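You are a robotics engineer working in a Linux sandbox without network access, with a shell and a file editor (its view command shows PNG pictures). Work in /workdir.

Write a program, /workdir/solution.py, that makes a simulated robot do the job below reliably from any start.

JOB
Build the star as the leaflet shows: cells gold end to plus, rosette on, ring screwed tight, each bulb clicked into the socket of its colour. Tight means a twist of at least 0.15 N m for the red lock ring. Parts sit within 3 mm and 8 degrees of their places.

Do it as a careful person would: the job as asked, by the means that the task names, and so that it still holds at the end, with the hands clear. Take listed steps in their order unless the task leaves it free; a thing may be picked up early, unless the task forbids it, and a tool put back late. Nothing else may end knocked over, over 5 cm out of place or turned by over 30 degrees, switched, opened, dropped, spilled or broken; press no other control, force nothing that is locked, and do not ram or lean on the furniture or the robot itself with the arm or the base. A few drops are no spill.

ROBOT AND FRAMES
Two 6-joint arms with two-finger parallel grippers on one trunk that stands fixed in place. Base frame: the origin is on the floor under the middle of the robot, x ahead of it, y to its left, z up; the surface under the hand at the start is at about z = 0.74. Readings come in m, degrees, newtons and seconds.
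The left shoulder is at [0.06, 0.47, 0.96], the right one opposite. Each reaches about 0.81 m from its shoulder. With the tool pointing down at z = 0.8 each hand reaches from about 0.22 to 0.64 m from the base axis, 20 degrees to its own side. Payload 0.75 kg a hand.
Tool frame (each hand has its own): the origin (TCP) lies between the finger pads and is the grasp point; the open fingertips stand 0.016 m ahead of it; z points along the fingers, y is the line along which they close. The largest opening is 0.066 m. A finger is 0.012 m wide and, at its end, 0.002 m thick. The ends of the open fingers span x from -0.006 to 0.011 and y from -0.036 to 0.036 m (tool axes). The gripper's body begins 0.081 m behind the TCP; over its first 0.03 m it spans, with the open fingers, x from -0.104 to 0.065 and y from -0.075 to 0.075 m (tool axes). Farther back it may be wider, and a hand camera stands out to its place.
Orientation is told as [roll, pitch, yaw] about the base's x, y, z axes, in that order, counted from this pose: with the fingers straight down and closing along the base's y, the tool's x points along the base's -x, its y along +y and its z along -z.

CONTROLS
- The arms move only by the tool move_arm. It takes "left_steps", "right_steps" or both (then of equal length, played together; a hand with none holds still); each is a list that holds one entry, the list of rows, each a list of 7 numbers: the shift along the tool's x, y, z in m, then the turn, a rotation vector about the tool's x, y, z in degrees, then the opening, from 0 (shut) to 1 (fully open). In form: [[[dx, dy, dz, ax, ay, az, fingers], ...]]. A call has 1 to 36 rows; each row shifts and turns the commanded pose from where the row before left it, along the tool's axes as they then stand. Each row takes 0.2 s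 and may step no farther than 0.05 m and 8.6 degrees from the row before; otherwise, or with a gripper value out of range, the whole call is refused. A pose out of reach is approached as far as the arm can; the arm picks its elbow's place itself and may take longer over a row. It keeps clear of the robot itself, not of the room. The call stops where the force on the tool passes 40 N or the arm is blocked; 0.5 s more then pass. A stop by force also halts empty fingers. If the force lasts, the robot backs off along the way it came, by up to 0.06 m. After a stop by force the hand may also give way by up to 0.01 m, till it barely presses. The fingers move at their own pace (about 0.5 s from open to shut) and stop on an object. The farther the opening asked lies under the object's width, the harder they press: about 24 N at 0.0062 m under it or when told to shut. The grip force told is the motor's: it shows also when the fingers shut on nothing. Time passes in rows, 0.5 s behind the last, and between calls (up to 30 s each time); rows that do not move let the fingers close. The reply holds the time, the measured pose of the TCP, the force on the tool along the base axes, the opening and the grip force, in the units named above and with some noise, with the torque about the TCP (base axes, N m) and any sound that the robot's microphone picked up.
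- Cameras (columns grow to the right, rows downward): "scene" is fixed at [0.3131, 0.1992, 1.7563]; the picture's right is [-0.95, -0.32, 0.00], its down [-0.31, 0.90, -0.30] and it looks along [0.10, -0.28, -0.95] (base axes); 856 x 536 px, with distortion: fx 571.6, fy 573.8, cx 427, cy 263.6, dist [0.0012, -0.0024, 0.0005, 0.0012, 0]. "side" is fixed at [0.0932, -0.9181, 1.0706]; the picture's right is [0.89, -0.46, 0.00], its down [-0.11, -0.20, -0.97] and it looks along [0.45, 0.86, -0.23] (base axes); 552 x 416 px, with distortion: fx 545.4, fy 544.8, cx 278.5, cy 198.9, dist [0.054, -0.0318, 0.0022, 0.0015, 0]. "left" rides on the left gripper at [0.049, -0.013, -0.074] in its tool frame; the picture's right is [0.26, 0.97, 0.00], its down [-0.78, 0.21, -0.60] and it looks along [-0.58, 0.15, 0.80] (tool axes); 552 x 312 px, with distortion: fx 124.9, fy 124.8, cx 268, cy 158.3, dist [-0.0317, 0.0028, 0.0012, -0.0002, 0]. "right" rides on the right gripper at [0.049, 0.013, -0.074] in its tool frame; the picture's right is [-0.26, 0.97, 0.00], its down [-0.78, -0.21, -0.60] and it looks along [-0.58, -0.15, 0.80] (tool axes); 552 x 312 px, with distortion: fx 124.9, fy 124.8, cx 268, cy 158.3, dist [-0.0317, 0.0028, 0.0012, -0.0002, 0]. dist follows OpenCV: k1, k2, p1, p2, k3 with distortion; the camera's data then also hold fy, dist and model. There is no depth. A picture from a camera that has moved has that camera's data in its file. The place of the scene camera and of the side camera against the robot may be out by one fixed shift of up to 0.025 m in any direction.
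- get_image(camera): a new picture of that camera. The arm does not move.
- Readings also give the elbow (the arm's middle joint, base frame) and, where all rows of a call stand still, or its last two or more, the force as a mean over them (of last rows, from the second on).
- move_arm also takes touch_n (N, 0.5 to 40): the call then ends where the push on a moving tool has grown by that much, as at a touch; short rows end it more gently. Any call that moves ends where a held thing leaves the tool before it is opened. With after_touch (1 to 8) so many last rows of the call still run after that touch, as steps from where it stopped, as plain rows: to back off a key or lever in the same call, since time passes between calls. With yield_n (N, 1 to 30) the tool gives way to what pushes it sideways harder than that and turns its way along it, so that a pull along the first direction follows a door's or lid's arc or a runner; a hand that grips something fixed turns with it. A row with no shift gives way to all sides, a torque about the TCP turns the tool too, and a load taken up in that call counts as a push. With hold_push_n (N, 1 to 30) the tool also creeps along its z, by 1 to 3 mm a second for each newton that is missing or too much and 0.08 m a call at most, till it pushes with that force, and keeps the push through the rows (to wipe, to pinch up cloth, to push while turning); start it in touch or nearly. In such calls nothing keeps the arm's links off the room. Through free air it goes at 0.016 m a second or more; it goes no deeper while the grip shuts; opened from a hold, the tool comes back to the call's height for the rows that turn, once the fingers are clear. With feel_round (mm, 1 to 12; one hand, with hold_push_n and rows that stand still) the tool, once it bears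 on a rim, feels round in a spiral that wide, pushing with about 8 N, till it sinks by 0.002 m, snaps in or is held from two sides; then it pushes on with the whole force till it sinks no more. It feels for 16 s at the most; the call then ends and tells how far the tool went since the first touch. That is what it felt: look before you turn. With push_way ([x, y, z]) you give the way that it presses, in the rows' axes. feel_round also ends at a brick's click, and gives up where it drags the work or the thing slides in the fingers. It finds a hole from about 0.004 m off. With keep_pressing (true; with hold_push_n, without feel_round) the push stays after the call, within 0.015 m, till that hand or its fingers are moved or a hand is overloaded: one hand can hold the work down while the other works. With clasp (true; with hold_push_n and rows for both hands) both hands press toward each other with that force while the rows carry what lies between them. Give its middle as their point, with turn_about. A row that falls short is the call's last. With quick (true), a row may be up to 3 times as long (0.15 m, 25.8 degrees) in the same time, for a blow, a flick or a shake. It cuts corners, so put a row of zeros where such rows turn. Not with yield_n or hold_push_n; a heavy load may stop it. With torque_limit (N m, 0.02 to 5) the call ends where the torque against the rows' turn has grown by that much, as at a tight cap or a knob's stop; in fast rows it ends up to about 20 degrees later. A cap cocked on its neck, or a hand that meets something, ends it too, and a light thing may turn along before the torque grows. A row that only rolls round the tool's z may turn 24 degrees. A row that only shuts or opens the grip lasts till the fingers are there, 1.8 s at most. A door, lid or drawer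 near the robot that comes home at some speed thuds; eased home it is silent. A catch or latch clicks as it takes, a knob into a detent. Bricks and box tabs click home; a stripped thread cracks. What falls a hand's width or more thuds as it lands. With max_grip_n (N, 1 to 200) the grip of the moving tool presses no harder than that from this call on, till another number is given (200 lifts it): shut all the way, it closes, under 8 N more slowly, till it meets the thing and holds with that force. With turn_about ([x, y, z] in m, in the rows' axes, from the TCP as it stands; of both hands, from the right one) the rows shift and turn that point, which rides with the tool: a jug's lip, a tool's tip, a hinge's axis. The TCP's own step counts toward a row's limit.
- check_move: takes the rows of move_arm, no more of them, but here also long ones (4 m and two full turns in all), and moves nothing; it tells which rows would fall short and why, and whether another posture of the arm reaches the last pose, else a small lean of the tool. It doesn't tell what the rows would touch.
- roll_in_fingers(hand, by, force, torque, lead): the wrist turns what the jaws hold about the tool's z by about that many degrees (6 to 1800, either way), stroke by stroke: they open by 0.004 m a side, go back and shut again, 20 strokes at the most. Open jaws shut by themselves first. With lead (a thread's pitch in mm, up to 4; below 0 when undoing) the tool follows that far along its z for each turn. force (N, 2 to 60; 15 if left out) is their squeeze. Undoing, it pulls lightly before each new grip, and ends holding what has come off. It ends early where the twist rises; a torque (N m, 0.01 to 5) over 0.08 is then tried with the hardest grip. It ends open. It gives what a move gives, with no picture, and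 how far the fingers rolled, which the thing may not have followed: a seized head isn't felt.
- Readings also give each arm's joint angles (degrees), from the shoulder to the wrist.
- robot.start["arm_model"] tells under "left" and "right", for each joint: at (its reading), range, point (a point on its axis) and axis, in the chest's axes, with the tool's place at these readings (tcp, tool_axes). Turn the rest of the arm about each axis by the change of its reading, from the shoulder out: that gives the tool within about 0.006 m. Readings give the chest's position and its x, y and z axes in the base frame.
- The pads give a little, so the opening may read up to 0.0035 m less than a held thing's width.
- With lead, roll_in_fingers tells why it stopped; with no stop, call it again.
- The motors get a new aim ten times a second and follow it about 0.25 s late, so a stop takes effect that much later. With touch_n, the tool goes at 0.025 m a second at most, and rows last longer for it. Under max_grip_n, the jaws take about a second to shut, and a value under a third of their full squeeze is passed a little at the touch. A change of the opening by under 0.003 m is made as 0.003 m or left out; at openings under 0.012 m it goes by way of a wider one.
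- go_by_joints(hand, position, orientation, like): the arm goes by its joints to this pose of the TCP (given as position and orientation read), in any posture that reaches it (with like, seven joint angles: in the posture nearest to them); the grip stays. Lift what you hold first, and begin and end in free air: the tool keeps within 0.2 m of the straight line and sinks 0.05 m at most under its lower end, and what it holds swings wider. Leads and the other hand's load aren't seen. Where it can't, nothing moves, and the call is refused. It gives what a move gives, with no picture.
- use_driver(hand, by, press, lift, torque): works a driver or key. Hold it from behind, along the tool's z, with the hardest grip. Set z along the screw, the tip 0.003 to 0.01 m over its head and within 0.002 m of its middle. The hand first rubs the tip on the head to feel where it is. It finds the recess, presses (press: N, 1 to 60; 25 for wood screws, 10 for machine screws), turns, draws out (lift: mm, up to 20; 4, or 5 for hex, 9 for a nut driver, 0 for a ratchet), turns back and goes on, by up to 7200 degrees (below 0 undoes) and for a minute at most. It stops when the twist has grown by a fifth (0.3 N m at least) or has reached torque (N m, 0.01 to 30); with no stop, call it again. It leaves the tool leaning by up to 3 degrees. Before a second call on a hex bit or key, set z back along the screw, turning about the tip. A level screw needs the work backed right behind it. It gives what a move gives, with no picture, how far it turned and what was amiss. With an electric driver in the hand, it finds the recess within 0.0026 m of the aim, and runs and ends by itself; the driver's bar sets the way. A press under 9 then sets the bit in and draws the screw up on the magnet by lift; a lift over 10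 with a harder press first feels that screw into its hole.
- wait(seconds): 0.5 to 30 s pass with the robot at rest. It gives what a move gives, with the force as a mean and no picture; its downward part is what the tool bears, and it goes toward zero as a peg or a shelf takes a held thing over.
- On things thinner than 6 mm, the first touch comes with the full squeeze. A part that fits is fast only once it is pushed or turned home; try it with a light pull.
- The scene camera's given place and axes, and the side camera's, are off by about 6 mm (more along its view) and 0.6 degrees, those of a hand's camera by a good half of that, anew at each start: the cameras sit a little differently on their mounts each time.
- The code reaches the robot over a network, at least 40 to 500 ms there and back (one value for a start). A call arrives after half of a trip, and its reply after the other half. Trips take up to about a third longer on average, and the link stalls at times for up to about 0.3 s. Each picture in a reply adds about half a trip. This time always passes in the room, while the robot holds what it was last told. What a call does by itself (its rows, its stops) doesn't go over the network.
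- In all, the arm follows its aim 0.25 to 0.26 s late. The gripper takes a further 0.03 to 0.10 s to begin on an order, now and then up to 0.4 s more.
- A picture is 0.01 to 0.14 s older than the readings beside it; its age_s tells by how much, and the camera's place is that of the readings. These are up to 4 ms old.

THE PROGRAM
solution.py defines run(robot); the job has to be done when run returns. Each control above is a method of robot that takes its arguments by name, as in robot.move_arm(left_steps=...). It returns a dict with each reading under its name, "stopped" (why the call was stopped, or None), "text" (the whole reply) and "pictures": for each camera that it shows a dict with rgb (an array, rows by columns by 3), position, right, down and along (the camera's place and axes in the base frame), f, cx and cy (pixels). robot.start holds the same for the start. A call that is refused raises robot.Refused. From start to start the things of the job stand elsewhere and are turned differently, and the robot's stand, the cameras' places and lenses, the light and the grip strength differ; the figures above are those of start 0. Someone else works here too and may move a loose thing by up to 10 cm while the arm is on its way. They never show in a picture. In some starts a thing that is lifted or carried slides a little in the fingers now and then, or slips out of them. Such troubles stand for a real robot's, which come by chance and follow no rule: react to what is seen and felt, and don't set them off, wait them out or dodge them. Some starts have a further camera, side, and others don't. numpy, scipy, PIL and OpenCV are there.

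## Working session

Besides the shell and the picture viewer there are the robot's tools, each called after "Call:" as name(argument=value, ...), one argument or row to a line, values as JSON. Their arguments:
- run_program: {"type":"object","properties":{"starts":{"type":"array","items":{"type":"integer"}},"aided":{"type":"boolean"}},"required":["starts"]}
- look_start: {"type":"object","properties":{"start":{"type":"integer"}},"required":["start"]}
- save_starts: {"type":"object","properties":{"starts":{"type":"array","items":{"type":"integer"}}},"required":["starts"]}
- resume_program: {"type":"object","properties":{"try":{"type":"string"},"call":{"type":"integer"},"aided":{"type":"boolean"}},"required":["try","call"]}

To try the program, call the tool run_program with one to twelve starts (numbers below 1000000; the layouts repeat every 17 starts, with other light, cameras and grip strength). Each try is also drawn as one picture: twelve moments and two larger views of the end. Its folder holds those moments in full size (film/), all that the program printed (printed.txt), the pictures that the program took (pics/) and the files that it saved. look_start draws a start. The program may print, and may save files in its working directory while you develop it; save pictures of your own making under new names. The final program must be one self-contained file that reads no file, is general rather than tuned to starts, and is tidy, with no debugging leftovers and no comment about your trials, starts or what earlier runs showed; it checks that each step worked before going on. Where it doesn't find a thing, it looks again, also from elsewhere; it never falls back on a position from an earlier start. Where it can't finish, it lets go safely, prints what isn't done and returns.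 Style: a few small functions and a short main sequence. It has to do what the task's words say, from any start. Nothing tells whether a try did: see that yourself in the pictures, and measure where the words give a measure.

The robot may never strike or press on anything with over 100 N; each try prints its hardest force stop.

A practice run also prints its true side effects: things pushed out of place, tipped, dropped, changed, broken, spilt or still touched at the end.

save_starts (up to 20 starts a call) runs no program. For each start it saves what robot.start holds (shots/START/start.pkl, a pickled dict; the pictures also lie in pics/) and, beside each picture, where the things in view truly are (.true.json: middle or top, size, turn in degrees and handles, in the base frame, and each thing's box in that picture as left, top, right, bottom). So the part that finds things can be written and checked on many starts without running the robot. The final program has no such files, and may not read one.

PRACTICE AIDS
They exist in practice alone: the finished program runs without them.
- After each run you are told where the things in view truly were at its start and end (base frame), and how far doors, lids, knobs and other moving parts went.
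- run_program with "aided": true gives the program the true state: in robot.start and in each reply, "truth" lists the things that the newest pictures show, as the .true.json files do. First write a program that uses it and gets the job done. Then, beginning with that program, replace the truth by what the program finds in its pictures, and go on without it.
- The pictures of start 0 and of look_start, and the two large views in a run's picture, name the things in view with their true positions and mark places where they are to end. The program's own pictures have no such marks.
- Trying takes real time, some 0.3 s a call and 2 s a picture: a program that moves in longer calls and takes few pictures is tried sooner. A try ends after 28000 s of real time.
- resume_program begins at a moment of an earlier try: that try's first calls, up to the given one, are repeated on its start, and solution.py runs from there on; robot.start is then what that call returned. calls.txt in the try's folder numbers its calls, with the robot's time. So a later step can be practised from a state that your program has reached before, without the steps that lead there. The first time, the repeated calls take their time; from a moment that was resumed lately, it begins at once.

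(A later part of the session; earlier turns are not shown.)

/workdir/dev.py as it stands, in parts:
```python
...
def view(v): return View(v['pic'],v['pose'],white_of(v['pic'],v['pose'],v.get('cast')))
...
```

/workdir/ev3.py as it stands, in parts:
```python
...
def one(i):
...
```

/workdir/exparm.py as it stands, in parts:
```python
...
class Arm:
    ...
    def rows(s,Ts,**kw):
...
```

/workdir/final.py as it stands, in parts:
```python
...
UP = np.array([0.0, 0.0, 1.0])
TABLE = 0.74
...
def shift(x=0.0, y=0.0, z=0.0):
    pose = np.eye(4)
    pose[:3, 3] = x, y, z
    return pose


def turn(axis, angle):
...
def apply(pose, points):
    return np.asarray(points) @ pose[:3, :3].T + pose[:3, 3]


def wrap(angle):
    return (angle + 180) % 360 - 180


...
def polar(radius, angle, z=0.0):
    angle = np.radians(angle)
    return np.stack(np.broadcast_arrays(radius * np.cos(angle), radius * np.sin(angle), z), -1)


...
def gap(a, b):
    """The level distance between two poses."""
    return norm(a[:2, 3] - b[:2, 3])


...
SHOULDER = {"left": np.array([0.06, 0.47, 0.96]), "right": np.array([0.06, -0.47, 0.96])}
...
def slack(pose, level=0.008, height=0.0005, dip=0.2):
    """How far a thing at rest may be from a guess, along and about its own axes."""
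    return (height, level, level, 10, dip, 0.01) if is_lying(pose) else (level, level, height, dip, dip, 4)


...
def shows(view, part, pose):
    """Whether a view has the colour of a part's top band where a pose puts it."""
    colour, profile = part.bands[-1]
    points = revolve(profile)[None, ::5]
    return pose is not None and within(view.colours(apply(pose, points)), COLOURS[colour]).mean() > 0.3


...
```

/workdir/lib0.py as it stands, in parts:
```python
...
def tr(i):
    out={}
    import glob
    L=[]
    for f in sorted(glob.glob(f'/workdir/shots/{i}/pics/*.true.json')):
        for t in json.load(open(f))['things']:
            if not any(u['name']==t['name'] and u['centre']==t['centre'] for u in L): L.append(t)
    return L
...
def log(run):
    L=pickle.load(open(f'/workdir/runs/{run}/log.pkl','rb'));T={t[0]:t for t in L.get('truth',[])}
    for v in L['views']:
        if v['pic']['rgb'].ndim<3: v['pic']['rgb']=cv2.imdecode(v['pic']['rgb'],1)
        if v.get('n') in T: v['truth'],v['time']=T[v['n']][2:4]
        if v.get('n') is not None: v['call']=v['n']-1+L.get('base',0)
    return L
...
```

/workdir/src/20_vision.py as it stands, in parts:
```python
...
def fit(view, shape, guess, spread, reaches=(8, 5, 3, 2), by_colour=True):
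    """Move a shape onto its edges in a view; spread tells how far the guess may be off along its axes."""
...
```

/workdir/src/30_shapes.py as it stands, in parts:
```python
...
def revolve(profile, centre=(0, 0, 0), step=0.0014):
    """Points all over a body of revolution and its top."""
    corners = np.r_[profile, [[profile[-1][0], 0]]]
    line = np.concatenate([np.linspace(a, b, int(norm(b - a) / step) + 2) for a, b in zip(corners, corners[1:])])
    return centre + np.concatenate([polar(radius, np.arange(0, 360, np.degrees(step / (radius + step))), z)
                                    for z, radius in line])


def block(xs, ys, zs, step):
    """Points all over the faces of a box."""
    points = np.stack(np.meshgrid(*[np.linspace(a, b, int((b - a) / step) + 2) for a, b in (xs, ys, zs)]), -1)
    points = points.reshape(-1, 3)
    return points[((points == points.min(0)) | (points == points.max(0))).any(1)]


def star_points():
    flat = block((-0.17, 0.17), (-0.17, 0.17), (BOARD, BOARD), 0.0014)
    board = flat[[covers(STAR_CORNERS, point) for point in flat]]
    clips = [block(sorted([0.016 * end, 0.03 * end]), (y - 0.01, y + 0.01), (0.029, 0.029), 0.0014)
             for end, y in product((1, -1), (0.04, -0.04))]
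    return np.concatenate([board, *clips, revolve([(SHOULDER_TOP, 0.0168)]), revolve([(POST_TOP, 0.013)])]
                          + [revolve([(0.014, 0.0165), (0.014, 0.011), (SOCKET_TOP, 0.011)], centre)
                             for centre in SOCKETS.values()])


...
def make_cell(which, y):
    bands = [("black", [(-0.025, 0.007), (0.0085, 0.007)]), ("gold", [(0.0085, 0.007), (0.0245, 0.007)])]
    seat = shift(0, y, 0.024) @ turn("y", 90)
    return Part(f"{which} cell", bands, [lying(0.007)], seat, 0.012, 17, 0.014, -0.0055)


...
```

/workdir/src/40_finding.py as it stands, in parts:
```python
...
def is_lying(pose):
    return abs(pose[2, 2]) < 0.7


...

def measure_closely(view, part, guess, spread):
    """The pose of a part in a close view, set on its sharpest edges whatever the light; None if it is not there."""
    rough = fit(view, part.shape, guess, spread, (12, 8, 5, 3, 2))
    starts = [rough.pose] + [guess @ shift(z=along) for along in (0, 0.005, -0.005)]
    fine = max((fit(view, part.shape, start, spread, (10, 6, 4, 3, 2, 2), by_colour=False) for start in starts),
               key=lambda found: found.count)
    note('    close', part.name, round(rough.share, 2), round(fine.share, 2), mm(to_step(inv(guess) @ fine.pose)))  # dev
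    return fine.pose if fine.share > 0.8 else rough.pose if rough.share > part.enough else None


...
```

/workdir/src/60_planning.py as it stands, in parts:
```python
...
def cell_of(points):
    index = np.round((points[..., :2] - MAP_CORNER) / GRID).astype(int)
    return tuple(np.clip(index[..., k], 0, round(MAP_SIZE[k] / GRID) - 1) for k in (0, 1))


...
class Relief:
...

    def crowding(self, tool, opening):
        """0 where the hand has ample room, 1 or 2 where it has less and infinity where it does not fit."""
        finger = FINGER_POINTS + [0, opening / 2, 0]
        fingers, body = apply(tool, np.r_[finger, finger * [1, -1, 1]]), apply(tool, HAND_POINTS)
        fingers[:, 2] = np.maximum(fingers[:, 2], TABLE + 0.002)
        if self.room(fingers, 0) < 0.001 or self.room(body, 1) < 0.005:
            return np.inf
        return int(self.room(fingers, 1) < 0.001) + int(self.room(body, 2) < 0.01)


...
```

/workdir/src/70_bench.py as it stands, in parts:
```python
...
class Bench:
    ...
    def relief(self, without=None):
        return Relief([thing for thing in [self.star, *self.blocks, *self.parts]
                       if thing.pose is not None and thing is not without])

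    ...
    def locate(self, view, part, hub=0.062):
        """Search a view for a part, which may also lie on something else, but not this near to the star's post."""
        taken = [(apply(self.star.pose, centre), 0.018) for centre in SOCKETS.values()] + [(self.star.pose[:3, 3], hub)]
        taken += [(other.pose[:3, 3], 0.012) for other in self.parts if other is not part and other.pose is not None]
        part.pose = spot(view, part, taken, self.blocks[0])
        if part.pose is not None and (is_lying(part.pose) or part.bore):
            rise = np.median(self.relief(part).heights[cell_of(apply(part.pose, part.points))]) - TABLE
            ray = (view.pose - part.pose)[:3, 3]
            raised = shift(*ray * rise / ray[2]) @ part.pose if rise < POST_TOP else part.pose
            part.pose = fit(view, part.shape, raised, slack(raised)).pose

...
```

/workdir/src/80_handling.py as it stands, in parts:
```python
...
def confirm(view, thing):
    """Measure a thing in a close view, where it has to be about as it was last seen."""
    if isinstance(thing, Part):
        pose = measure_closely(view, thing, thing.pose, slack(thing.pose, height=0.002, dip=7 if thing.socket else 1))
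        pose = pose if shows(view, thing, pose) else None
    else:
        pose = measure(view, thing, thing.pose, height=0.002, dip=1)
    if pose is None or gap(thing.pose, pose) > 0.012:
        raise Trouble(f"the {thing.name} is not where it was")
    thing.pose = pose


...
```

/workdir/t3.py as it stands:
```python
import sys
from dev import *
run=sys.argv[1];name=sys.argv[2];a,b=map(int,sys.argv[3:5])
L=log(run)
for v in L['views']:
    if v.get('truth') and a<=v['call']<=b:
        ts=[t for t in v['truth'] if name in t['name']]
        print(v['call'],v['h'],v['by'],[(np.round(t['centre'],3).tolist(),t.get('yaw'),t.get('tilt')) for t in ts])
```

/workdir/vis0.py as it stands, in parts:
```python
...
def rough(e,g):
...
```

View /workdir/v/a.png

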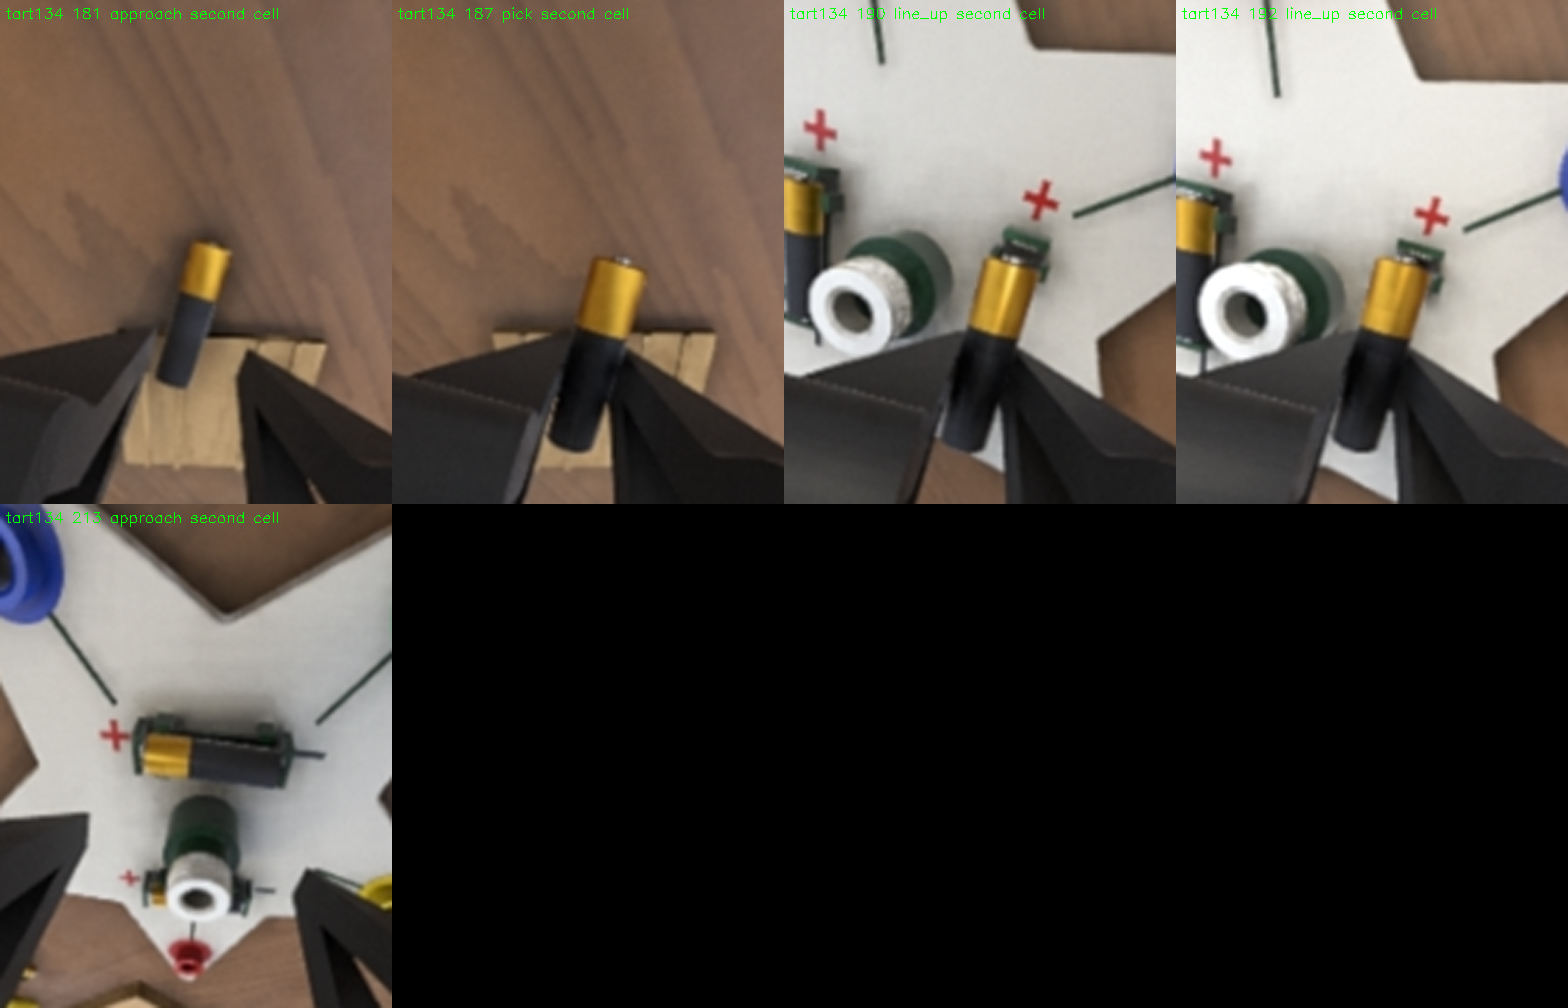

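```bash
cd /workdir; cat > t4.py <<'EOF'
import sys
from dev import *
for i in range(17):
    T=tr(i);r=[t for t in T if t['name']=='cell rest'];s=f'{i:2d} '
    for t in T:
        d=min(norm((np.array(t['centre'])-S)[:2]) for S in SHOULDER.values())
        if t['name']=='penlight cell' and r:
            R=shift(*r[0]['centre'])@turn('z',r[0]['yaw']);s+=f" cell {np.round(apply(inv(R),t['centre'])*1e3).astype(int).tolist()} {wrap(t['yaw']-r[0]['yaw']):.0f} d{d:.2f}"
        if 'rosette' in t['name'] or 'ring' in t['name']: s+=f" {t['name'][-4:]} {d:.2f}"
    s+=' bulbs max %.2f'%max(min(norm((np.array(t['centre'])-S)[:2]) for S in SHOULDER.values()) for t in T if t['name'].endswith('bulb'))
    print(s, r and r[0]['size'])
EOF
python3 t4.py; python3 t3.py 050_start134 cell 0 176 | awk '{k=$0; sub(/^[0-9]+ [a-z]+ [a-z_]+ /,"",k); if(k!=p) print; p=k}' | cut -c1-190 | head -30
```

```text
 0  ette 0.72 cell [29, -188, 3] 127 d0.41 cell [-24, -132, 3] -162 d0.42 ring 0.55 bulbs max 0.67 [0.07, 0.084, 0.008]
 1  ette 0.63 cell [96, -163, 3] -83 d0.33 cell [-123, -39, 3] 166 d0.37 ring 0.45 bulbs max 0.66 [0.07, 0.084, 0.008]
 2  ette 0.66 cell [19, -192, 3] 65 d0.37 cell [1, 23, 9] 0 d0.54 ring 0.51 bulbs max 0.66 [0.07, 0.084, 0.008]
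 3  ette 0.67 cell [14, -79, 3] -125 d0.39 cell [0, 23, 9] 0 d0.49 ring 0.47 bulbs max 0.63 [0.07, 0.084, 0.008]
 4  ette 0.65 cell [97, -226, 3] -43 d0.43 cell [-86, 73, 3] -149 d0.46 ring 0.41 bulbs max 0.61 [0.07, 0.084, 0.008]
 5  ette 0.57 cell [184, -109, 3] -85 d0.43 cell [-159, -30, 3] 143 d0.38 ring 0.58 bulbs max 0.69 [0.07, 0.084, 0.008]
 6  ette 0.64 cell [218, -122, 3] 114 d0.53 cell [-97, 21, 3] 176 d0.47 ring 0.41 bulbs max 0.67 [0.07, 0.084, 0.008]
 7  ette 0.69 cell [277, -88, 3] 58 d0.46 cell [-19, 124, 3] 150 d0.62 ring 0.54 bulbs max 0.68 [0.07, 0.084, 0.008]
 8  ette 0.64 cell [329, -59, 3] -20 d0.58 cell [211, -141, 3] -4 d0.43 ring 0.23 bulbs max 0.67 [0.07, 0.084, 0.008]
 9  ette 0.61 cell [150, -107, 3] 51 d0.41 cell [72, -55, 3] 14 d0.41 ring 0.57 bulbs max 0.68 [0.07, 0.084, 0.008]
10  ette 0.67 ring 0.45 bulbs max 0.69 []
11  ette 0.64 cell [221, -195, 3] -173 d0.54 cell [-74, 24, 3] 146 d0.43 ring 0.41 bulbs max 0.62 [0.07, 0.084, 0.008]
12  ette 0.66 cell [174, -79, 3] 77 d0.55 cell [-72, 27, 3] 94 d0.51 ring 0.36 bulbs max 0.65 [0.07, 0.084, 0.008]
13  ette 0.65 cell [232, -90, 3] 31 d0.56 cell [-170, 60, 3] 165 d0.47 ring 0.40 bulbs max 0.69 [0.07, 0.084, 0.008]
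14  ette 0.61 cell [153, -63, 3] -126 d0.52 cell [-85, 59, 3] 177 d0.49 ring 0.35 bulbs max 0.68 [0.07, 0.084, 0.008]
15  ette 0.69 cell [75, 87, 3] 23 d0.55 cell [-45, -12, 9] 165 d0.45 ring 0.43 bulbs max 0.57 [0.07, 0.084, 0.008]
16  ette 0.58 cell [108, -74, 3] 161 d0.44 cell [-141, 249, 3] -7 d0.66 ring 0.36 bulbs max 0.65 [0.07, 0.084, 0.008]
2 left find_mount [([0.469, 0.103, 0.747], -102.0, 0), ([0.457, 0.258, 0.753], 40.0, 15)]
7 left sight_star [([0.469, 0.103, 0.747], -102.0, 0), ([0.457, 0.258, 0.753], 40.0, 15), ([0.441, 0.214, 0.744], -125.0, 0)]
32 scene overview [([0.469, 0.103, 0.747], -102.0, 0), ([0.457, 0.258, 0.753], 40.0, 15)]
36 right approach [([0.469, 0.103, 0.747], -102.0, 0), ([0.457, 0.258, 0.753], 40.0, 15), ([0.441, 0.214, 0.744], -125.0, 0)]
44 right lay_down [([0.469, 0.103, 0.747], -102.0, 0), ([0.457, 0.258, 0.753], 40.0, 15)]
54 right approach [([0.469, 0.103, 0.747], -102.0, 0), ([0.457, 0.258, 0.753], 40.0, 15), ([0.441, 0.214, 0.744], -125.0, 0)]
62 right lay_down [([0.469, 0.103, 0.747], -102.0, 0), ([0.457, 0.258, 0.753], 40.0, 15)]
72 right approach [([0.469, 0.103, 0.747], -102.0, 0), ([0.457, 0.258, 0.753], 40.0, 15), ([0.441, 0.214, 0.744], -125.0, 0)]
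80 right lay_down [([0.469, 0.103, 0.747], -102.0, 0), ([0.457, 0.258, 0.753], 40.0, 15)]
90 right approach [([0.419, 0.107, 0.747], -22.0, 51), ([0.457, 0.258, 0.753], 40.0, 15), ([0.441, 0.214, 0.744], -125.0, 0)]
96 scene overview [([0.398, 0.1, 0.747], -14.0, 34), ([0.457, 0.258, 0.753], 40.0, 15)]
99 left approach [([0.398, 0.1, 0.747], -14.0, 34), ([0.457, 0.258, 0.753], 40.0, 15), ([0.441, 0.214, 0.744], -125.0, 0)]
105 left pick [([0.397, 0.101, 0.781], -15.0, 35), ([0.457, 0.258, 0.753], 40.0, 15), ([0.441, 0.214, 0.744], -125.0, 0)]
107 left lay_down [([0.249, -0.076, 0.779], -26.0, 22), ([0.457, 0.258, 0.753], 40.0, 15), ([0.441, 0.214, 0.744], -125.0, 0)]
114 scene overview [([0.25, -0.077, 0.747], -26.0, 27), ([0.457, 0.258, 0.753], 40.0, 15)]
117 left approach [([0.25, -0.077, 0.747], -26.0, 27), ([0.457, 0.258, 0.753], 40.0, 15), ([0.441, 0.214, 0.744], -125.0, 0)]
128 scene overview [([0.25, -0.077, 0.747], -26.0, 27), ([0.457, 0.258, 0.753], 40.0, 15)]
130 left sight_star [([0.25, -0.077, 0.747], -26.0, 27), ([0.457, 0.258, 0.753], 40.0, 15), ([0.441, 0.214, 0.744], -125.0, 0)]
149 right sight_star [([0.25, -0.077, 0.747], -26.0, 27), ([0.457, 0.258, 0.753], 40.0, 15)]
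151 right sight_star [([0.25, -0.077, 0.747], -26.0, 27), ([0.457, 0.258, 0.753], 40.0, 15), ([0.441, 0.214, 0.744], -125.0, 0)]
155 scene overview [([0.25, -0.077, 0.747], -26.0, 27), ([0.457, 0.258, 0.753], 40.0, 15)]
159 right approach [([0.25, -0.077, 0.747], -26.0, 27), ([0.457, 0.258, 0.753], 40.0, 15), ([0.441, 0.214, 0.744], -125.0, 0)]
165 right pick [([0.249, -0.077, 0.78], -26.0, 32), ([0.457, 0.258, 0.753], 40.0, 15), ([0.441, 0.214, 0.744], -125.0, 0)]
167 right line_up [([0.444, -0.029, 0.805], -133.0, 19), ([0.457, 0.258, 0.753], 40.0, 15), ([0.441, 0.214, 0.744], -125.0, 0)]
176 right install [([0.44, -0.029, 0.765], -133.0, 19), ([0.457, 0.258, 0.753], 40.0, 15), ([0.441, 0.214, 0.744], -125.0, 0)]
```

```bash
cd /workdir; cat > t6.py <<'EOF'
import sys,glob,os
from dev import *
rs=sorted(os.path.basename(os.path.dirname(f)) for f in glob.glob('runs/0[345]*/log.pkl'))
n=0
for r in rs:
    L=pickle.load(open(f'runs/{r}/log.pkl','rb'))
    if L.get('base') or not L.get('truth') or r.startswith('042'): continue
    n+=1
    closed=[(s['n'],s['opening']) for s in L['sends']]
    last={};out=[]
    for call,cam,T,tm in L['truth']:
        if not T: continue
        for name in {t['name'] for t in T}:
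            ps=[np.array(t['centre']) for t in T if t['name']==name]
            if name in last:
                c0,old=last[name]
                held=any(o==0 for k,o in closed if c0-2<=k<=call) 
                for p in ps:
                    d=min(norm(p-q) for q in old)
                    if d>.02 and not held and len(ps)==len(old):
                        q=min(old,key=lambda q:norm(p-q) + 9*any(norm(q-u)<.002 for u in ps));R=lambda p:min(norm((p-S)[:2]) for S in SHOULDER.values())
                        out.append(f'{name}@{call} {norm(p-q)*100:.0f}cm {R(q):.2f}>{R(p):.2f}')
            if name not in last or len(ps)>=len(last[name][1]): last[name]=call,ps
    if out: print(r,'; '.join(out))
print(n)
EOF
python3 t6.py
```

```text
034_start0 star frame@37 8cm 0.67>0.67
037_start10 penlight cell@139 6cm 0.58>0.64
037_start11 penlight cell@73 8cm 0.54>0.58; gold rosette@250 2cm 0.58>0.57
049_start111 blue bulb@358 7cm 0.44>0.48
049_start112 star frame@55 7cm 0.64>0.68
049_start115 star frame@73 6cm 0.70>0.67
050_start127 penlight cell@173 7cm 0.43>0.50
050_start133 penlight cell@116 6cm 0.49>0.53
050_start134 penlight cell@91 5cm 0.55>0.51; penlight cell@97 2cm 0.51>0.50
050_start136 gold rosette@141 9cm 0.72>0.79
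38
```

```bash
cd /workdir; cp -r src src_old8; cat > t7.py <<'EOF'
import sys,glob,os
from dev import *
rng=np.random.default_rng(0);p=make_cell('a',0);rows=[]
for r in sorted(os.path.basename(os.path.dirname(f)) for f in glob.glob('runs/0[45][09]*/log.pkl')):
    L=log(r)
    for v in L['views']:
        if v['by']!='approach' or not v.get('truth'): continue
        for t in v['truth']:
            if t['name']!='penlight cell' or norm(np.array(t['centre'])-v['tool'][:3,3])>.075 or t['centre'][2]>.76: continue
            T=shift(*t['centre'])@turn('z',t['yaw'])@turn('y',90);V=view(v)
            for k in range(3):
                g=shift(*rng.normal(0,.003,2))@T@turn('x',rng.normal(0,3))
                if k==2: g=shift(*polar(.04,rng.uniform(0,360)))@g
                sp=slack(g,height=.002,dip=1)
                ro=fit(V,p.shape,g,sp,(12,8,5,3,2));st_=[ro.pose]+[g@shift(z=a) for a in(0,.005,-.005)]
                f=max((fit(V,p.shape,s,sp,(10,6,4,3,2,2),by_colour=False) for s in st_),key=lambda f:f.count)
                rows.append((k,ro.share,f.share,shows(V,p,f.pose),gap(f.pose,T)*1e3,(f.pose-T)[2,3]*1e3,gap(ro.pose,T)*1e3,(ro.pose-T)[2,3]*1e3))
                if k<2 and f.share<=.8: print(r,v['call'],np.round(rows[-1][1:],2))
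R=np.array(rows,float);print(len(R));A=R[R[:,0]==2];print('absent',np.sort(A[:,2])[-8:],A[A[:,3]>0][:,[1,2,4]])
G=R[(R[:,0]<2)&(R[:,2]>.8)];print('good',np.percentile(G[:,4],[50,90,100]),np.percentile(G[:,5],[0,10,50,90,100]))
EOF
python3 t7.py
```

```text
049_start100 172 [ 0.48  0.68  1.    4.84  0.8   4.06 -0.29]
049_start100 172 [ 0.46  0.68  1.    4.63  0.47  4.03 -0.34]
049_start110 72 [ 0.48  0.75  1.    4.02 -3.46  3.72 -2.73]
049_start110 72 [ 0.5   0.78  1.    3.62 -2.53  3.82 -2.88]
049_start110 156 [ 0.5   0.8   1.    1.68 -1.63  2.46 -2.54]
049_start111 72 [ 0.39  0.8   1.    0.57 -4.17  1.29 -1.92]
049_start111 72 [ 0.37  0.73  1.    0.56 -4.16  1.28 -2.  ]
049_start111 81 [ 0.54  0.7   1.    3.49 -0.08  1.58 -1.48]
049_start111 81 [ 0.54  0.78  1.    8.07 -1.39  1.59 -1.52]
049_start111 141 [ 0.5   0.68  1.    1.08 -2.87  0.74 -2.32]
049_start111 141 [ 0.5   0.67  1.    0.94 -4.38  0.82 -2.37]
049_start112 116 [ 0.59  0.78  1.    8.13 -4.05  7.64 -2.69]
049_start112 116 [ 0.57  0.8   1.    8.15 -4.18  7.71 -3.01]
049_start113 156 [ 0.35  0.75  1.   10.61 -2.28  8.01  0.75]
049_start113 156 [ 0.43  0.77  1.   10.95 -2.8   9.78  0.24]
049_start114 73 [ 0.63  0.8   1.    0.7  -0.61  8.27 -2.01]
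049_start115 54 [ 0.31  0.73  1.    2.77  0.24  2.58 -0.63]
049_start115 54 [ 0.39  0.73  1.    2.75  0.31  2.9  -0.28]
049_start115 123 [ 0.56  0.78  1.    4.26 -3.43  4.6  -0.07]
049_start116 115 [ 0.52  0.8   1.    1.18 -2.24  0.69 -1.07]
049_start116 115 [ 0.5   0.8   1.    1.16 -2.26  0.71 -0.88]
049_start225 100 [ 0.57  0.78  1.    9.14 -1.38  8.7  -1.39]
049_start225 100 [ 0.5   0.8   1.   10.44 -1.17 10.44 -0.61]
050_start120 114 [ 0.57  0.78  1.    4.99 -2.14  4.14  0.19]
050_start120 114 [ 0.48  0.8   1.    4.92 -2.18  4.22  0.1 ]
050_start120 136 [ 0.19  0.53  1.    5.87  1.05  5.72 -0.32]
050_start124 72 [ 0.76  0.75  1.    5.72 -3.94  6.47 -2.85]
050_start124 72 [ 0.72  0.75  1.    6.05 -5.56  6.53 -2.91]
050_start126 132 [ 0.54  0.77  1.    5.84 -4.22  5.41 -1.75]
050_start126 132 [ 0.54  0.8   1.    5.79 -4.7   5.38 -1.8 ]
050_start126 154 [ 0.13  0.47  0.    5.03 -0.69  5.78 -0.6 ]
050_start126 154 [ 0.17  0.5   0.    4.29 -1.96  2.42 -0.85]
050_start127 182 [ 0.24  0.7   1.    4.93 -1.55  9.8  -0.11]
050_start127 182 [ 0.31  0.77  1.    0.24 -2.57  1.72 -0.17]
050_start127 192 [ 0.39  0.8   1.    1.29 -3.08  2.11 -1.98]
050_start129 116 [ 0.26  0.7   1.    7.81 -1.07  6.61 -0.29]
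050_start132 54 [ 0.48  0.77  1.    3.33 -1.71  3.91 -1.53]
050_start132 54 [ 0.44  0.67  1.    2.74 -1.62  2.21 -1.38]
050_start132 123 [ 0.46  0.78  1.    3.72 -4.7   3.74 -2.68]
050_start133 55 [ 0.56  0.67  1.    2.37 -3.79  0.66 -2.01]
050_start133 55 [ 0.5   0.72  1.    2.42 -3.08  0.64 -2.08]
050_start133 115 [ 0.65  0.8   1.    1.73 -2.45  1.98 -1.55]
050_start133 115 [ 0.37  0.68  1.    3.22 -0.56  2.73 -0.22]
050_start133 124 [ 0.52  0.78  1.    2.12 -3.19  1.66 -0.77]
050_start133 147 [ 0.59  0.78  1.    0.72 -2.53  0.43 -2.01]
050_start134 90 [0.06 0.33 0.   5.67 0.21 5.14 0.07]
050_start134 90 [ 0.06  0.28  0.    6.24  0.35 11.83 -0.04]
050_start134 99 [ 0.5   0.77  1.    1.59 -3.82  1.83 -2.44]
050_start134 99 [ 0.56  0.8   1.    1.36 -2.78  1.84 -2.24]
050_start134 159 [ 0.67  0.8   1.    5.53 -4.75  4.83 -2.88]
050_start134 181 [ 0.57  0.68  1.    2.42 -0.11  4.05  0.06]
050_start134 181 [ 0.59  0.67  1.    2.33 -0.06  4.05  0.11]
050_start136 96 [ 0.69  0.78  1.    7.42 -2.94  7.28 -1.88]
050_start136 96 [ 0.67  0.8   1.    7.44 -2.72  7.41 -1.48]
050_start136 118 [ 0.39  0.68  1.    3.35 -2.23  2.8  -1.13]
225
absent [0.56 0.6  0.61 0.61 0.65 0.65 0.68 0.75] []
good [ 4.46 10.28 11.2 ] [-5.8  -4.57 -3.21 -1.71  0.38]
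```

```bash
cd /workdir
python3 - <<'EOF'
import re
def sub(f,a,b):
    s=open(f).read();assert s.count(a)==1,(f,a,s.count(a));open(f,'w').write(s.replace(a,b))
sub('src/40_finding.py','def measure_closely(view, part, guess, spread):','def measure_closely(view, part, guess, spread, least=0.8):')
sub('src/40_finding.py','    return fine.pose if fine.share > 0.8 else rough.pose if rough.share > part.enough else None\n',
'''    if fine.share <= 0.8 and rough.share > part.enough:
        return rough.pose
    return fine.pose if fine.share > least else None
''')
sub('src/80_handling.py','''        pose = measure_closely(view, thing, thing.pose, slack(thing.pose, height=0.002, dip=7 if thing.socket else 1))
''','''        spread = slack(thing.pose, height=0.002, dip=7 if thing.socket else 1)
        pose = measure_closely(view, thing, thing.pose, spread, least=0.6)
''')
sub('src/30_shapes.py','''    return np.concatenate([board, *clips, revolve(''','''    beds = [block((-0.03, 0.03), (y - 0.009, y + 0.009), (0.014, 0.014), 0.0014) for y in (0.04, -0.04)]
    return np.concatenate([board, *clips, *beds, revolve(''')
sub('src/60_planning.py','''    def crowding(self, tool, opening):''','''    def support(self, part):
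        """How far what lies under a part raises it from the table, and by how much it makes it dip."""
        if not is_lying(part.pose):
            return np.median(self.heights[cell_of(apply(part.pose, part.points))]) - TABLE, 0
        along = np.linspace(part.profile[0, 0] + 0.008, part.profile[-1, 0] - 0.008, 15)
        under = self.heights[cell_of(apply(part.pose, along[:, None] * UP))] - TABLE
        along[[0, -1]] = part.profile[[0, -1], 0]
        return min((((under + along * np.tan(np.radians(dip))).max(), dip) for dip in range(-30, 31, 2)),
                   key=lambda entry: entry[0] + abs(entry[1]) / 20000)

    def crowding(self, tool, opening):''')
sub('src/70_bench.py','''            rise = np.median(self.relief(part).heights[cell_of(apply(part.pose, part.points))]) - TABLE
''','''            rise, dip = self.relief(part).support(part)
''')
sub('src/70_bench.py',"raised = shift(*ray * rise / ray[2]) @ part.pose if rise","raised = shift(*ray * rise / ray[2]) @ part.pose @ turn(\"y\", dip) if rise")
EOF
cat ev3.py
```

```text
"""ev3.py a b: survey on start pictures vs truth"""
import sys,time
from dev import *
import dev
Arm.park=lambda s:None
def one(i):
    S=st(i);T=tr(i)
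    class R: start=S;Refused=KeyError
    b=Bench(R);p=S['pictures']['scene'];P=camera_pose(p);v=View(p,P,white_of(p,P,None));out=[]
    true=star_true(T);f=fit(v,star_shape,true,(.02,.02,.02,.6,.6,4),(16,12,8,5,3,2));g=find(v,b.star,**AFAR)
    if g is None or gap(g,f.pose)>.005: out.append(f'STAR {g is not None} share {f.share:.2f}')
    b.scene_pose=true@inv(f.pose)@P if f.share>.25 else P;b.set_star(true)
    b.scene=lambda:View(p,b.scene_pose,white_of(p,b.scene_pose,None));v=b.scene();b.overview=lambda:v
    b.survey()
    for t in T:
        n=t['name'];c=np.array(t['centre'])
        cand=[k for k in b.blocks+b.parts if (k.name in n or n=='penlight cell' and k in b.cells)]
        if not cand: continue
        d=min((norm(k.pose[:2,3]-c[:2]) for k in cand if k.pose is not None),default=None)
        if d is None or d>.012:
            r=max(t['size'][:2])/2+.004 if 'bulb' not in n or 'holder' in n else .03
            pts=c+polar(np.linspace(.2,1,4)[:,None]*r,np.arange(0,360,20));h=v.colours(pts)
            dark=((h[...,2]<.36)&(h[...,1]<.3)).mean()
            wrong=[k for k in cand if k.pose is not None and min(norm(k.pose[:2,3]-u['centre'][:2]) for u in T if u['name']==n)>.012]
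            if dark<.08 or wrong: out.append(f"{n} dark {dark:.2f} "+(f"WRONG {wrong[0].pose[:2,3]} for {c[:2]}" if wrong else 'missed'))
    names={t['name'] for t in T}
    for k in b.blocks+b.parts:
        if k.pose is not None and not any(k.name in n or n=='penlight cell' and k in b.cells for n in names): out.append(f'{k.name} unlisted at {k.pose[:2,3]}')
    return out
if __name__=='__main__':
    for i in eval(sys.argv[1]):
        o=one(i)
        if o: print(i,'; '.join(o),flush=True)
```

```bash
cd /workdir; python3 - <<'EOF'
def sub(f,a,b):
    s=open(f).read();assert s.count(a)==1,(f,a,s.count(a));open(f,'w').write(s.replace(a,b))
sub('src/60_planning.py','''        along = np.linspace(part.profile[0, 0] + 0.008, part.profile[-1, 0] - 0.008, 15)
        under = self.heights[cell_of(apply(part.pose, along[:, None] * UP))] - TABLE
        along[[0, -1]] = part.profile[[0, -1], 0]
''','''        along = np.linspace(*part.profile[[0, -1], 0], 15)
        under = self.heights[cell_of(apply(part.pose, 0.7 * along[:, None] * UP))] - TABLE
''')
EOF
cat > t8.py <<'EOF'
from ev3 import *
import ev3
B=[];_B=Bench
def Bn(R): B.append(_B(R));return B[-1]
ev3.Bench=Bn
for i in eval(sys.argv[1]):
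    o=one(i);b=B[-1];T=tr(i);s=''
    for p in b.parts:
        if p.pose is None: continue
        c=min((np.array(t['centre']) for t in T if t['name'].split()[-1]==p.name.split()[-1]),key=lambda c:norm(c-p.pose[:3,3]),default=None)
        if c is not None and is_lying(p.pose) and (abs(p.pose[2,3]-.747)>.001 or c[2]>.749 if 'cell' in p.name else abs(p.pose[2,3]-.7515)>.001): s+=f' {p.name}: {np.round((p.pose[:3,3]-c)*1e3,1)} dip {-np.degrees(np.arcsin(p.pose[2,2])):.0f};'
    print(i,i%17,s,o or '',flush=True)
EOF
(timeout 550 python3 t8.py "[i for i in list(range(34))+list(range(200,300)) if i%17 in(15,2)]" > a.txt &  timeout 550 python3 t8.py "range(200,217)" > b.txt; wait); cat a.txt b.txt
```

```text
2 2  first cell: [-0.1  3.  -6. ] dip -0; ['bulb holder unlisted at [ 0.51 -0.35]']
15 15  second cell: [-0.5  3.2 -2.4] dip 8; 
19 2  first cell: [-0.7  2.5 -6. ] dip 0; ['bulb holder dark 0.14 WRONG [ 0.52 -0.35] for [ 0.51 -0.35]']
32 15  second cell: [-0.   3.2 -2. ] dip 8; 
202 15  second cell: [-1.  3. -2.] dip 8; ['bulb holder unlisted at [ 0.56 -0.25]']
206 2  second cell: [-1.8  1.1  0.5] dip -0; 
219 15  ['penlight cell dark 0.54 WRONG [ 0.2  -0.48] for [0.46 0.26]', 'cell rest dark 0.85 WRONG [ 0.58 -0.31] for [0.44 0.21]']
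223 2  first cell: [-2.4  1.7  0.5] dip -0; 
236 15  first cell: [-0.8  3.8 -2. ] dip 8; 
240 2  ['cell rest dark 0.35 WRONG [ 0.8  -0.73] for [0.47 0.16]']
253 15  second cell: [-0.3  4.2 -2. ] dip 8; 
257 2  first cell: [-2.5  1.6  0.5] dip -0; ['bulb holder unlisted at [ 0.51 -0.35]']
270 15  second cell: [-0.9  3.4 -1.9] dip 8; 
274 2  first cell: [-0.1  2.  -6. ] dip 0; 
287 15  second cell: [-1.1  3.2 -2. ] dip 8; 
291 2  second cell: [ 20.5 -20.3   9.7] dip -20; ['penlight cell dark 0.53 WRONG [0.3  0.15] for [0.5  0.15]', 'cell rest dark 0.64 WRONG [ 0.78 -0.73] for [0.47 0.16]']
200 13  
201 14  ['cell rest dark 1.00 WRONG [ 0.82 -0.69] for [0.47 0.24]']
202 15  second cell: [-1.  3. -2.] dip 8; ['bulb holder unlisted at [ 0.56 -0.25]']
203 16  ['cell rest unlisted at [0.47 0.29]']
204 0  ['penlight cell dark 0.64 WRONG [0.38 0.25] for [0.39 0.21]']
205 1  
206 2  second cell: [-1.8  1.1  0.5] dip -0; 
207 3  second cell: [1.  1.5 0.5] dip -0; 
208 4  
209 5  
210 6  
211 7  
212 8  
213 9  
214 10  
215 11  
216 12  
```

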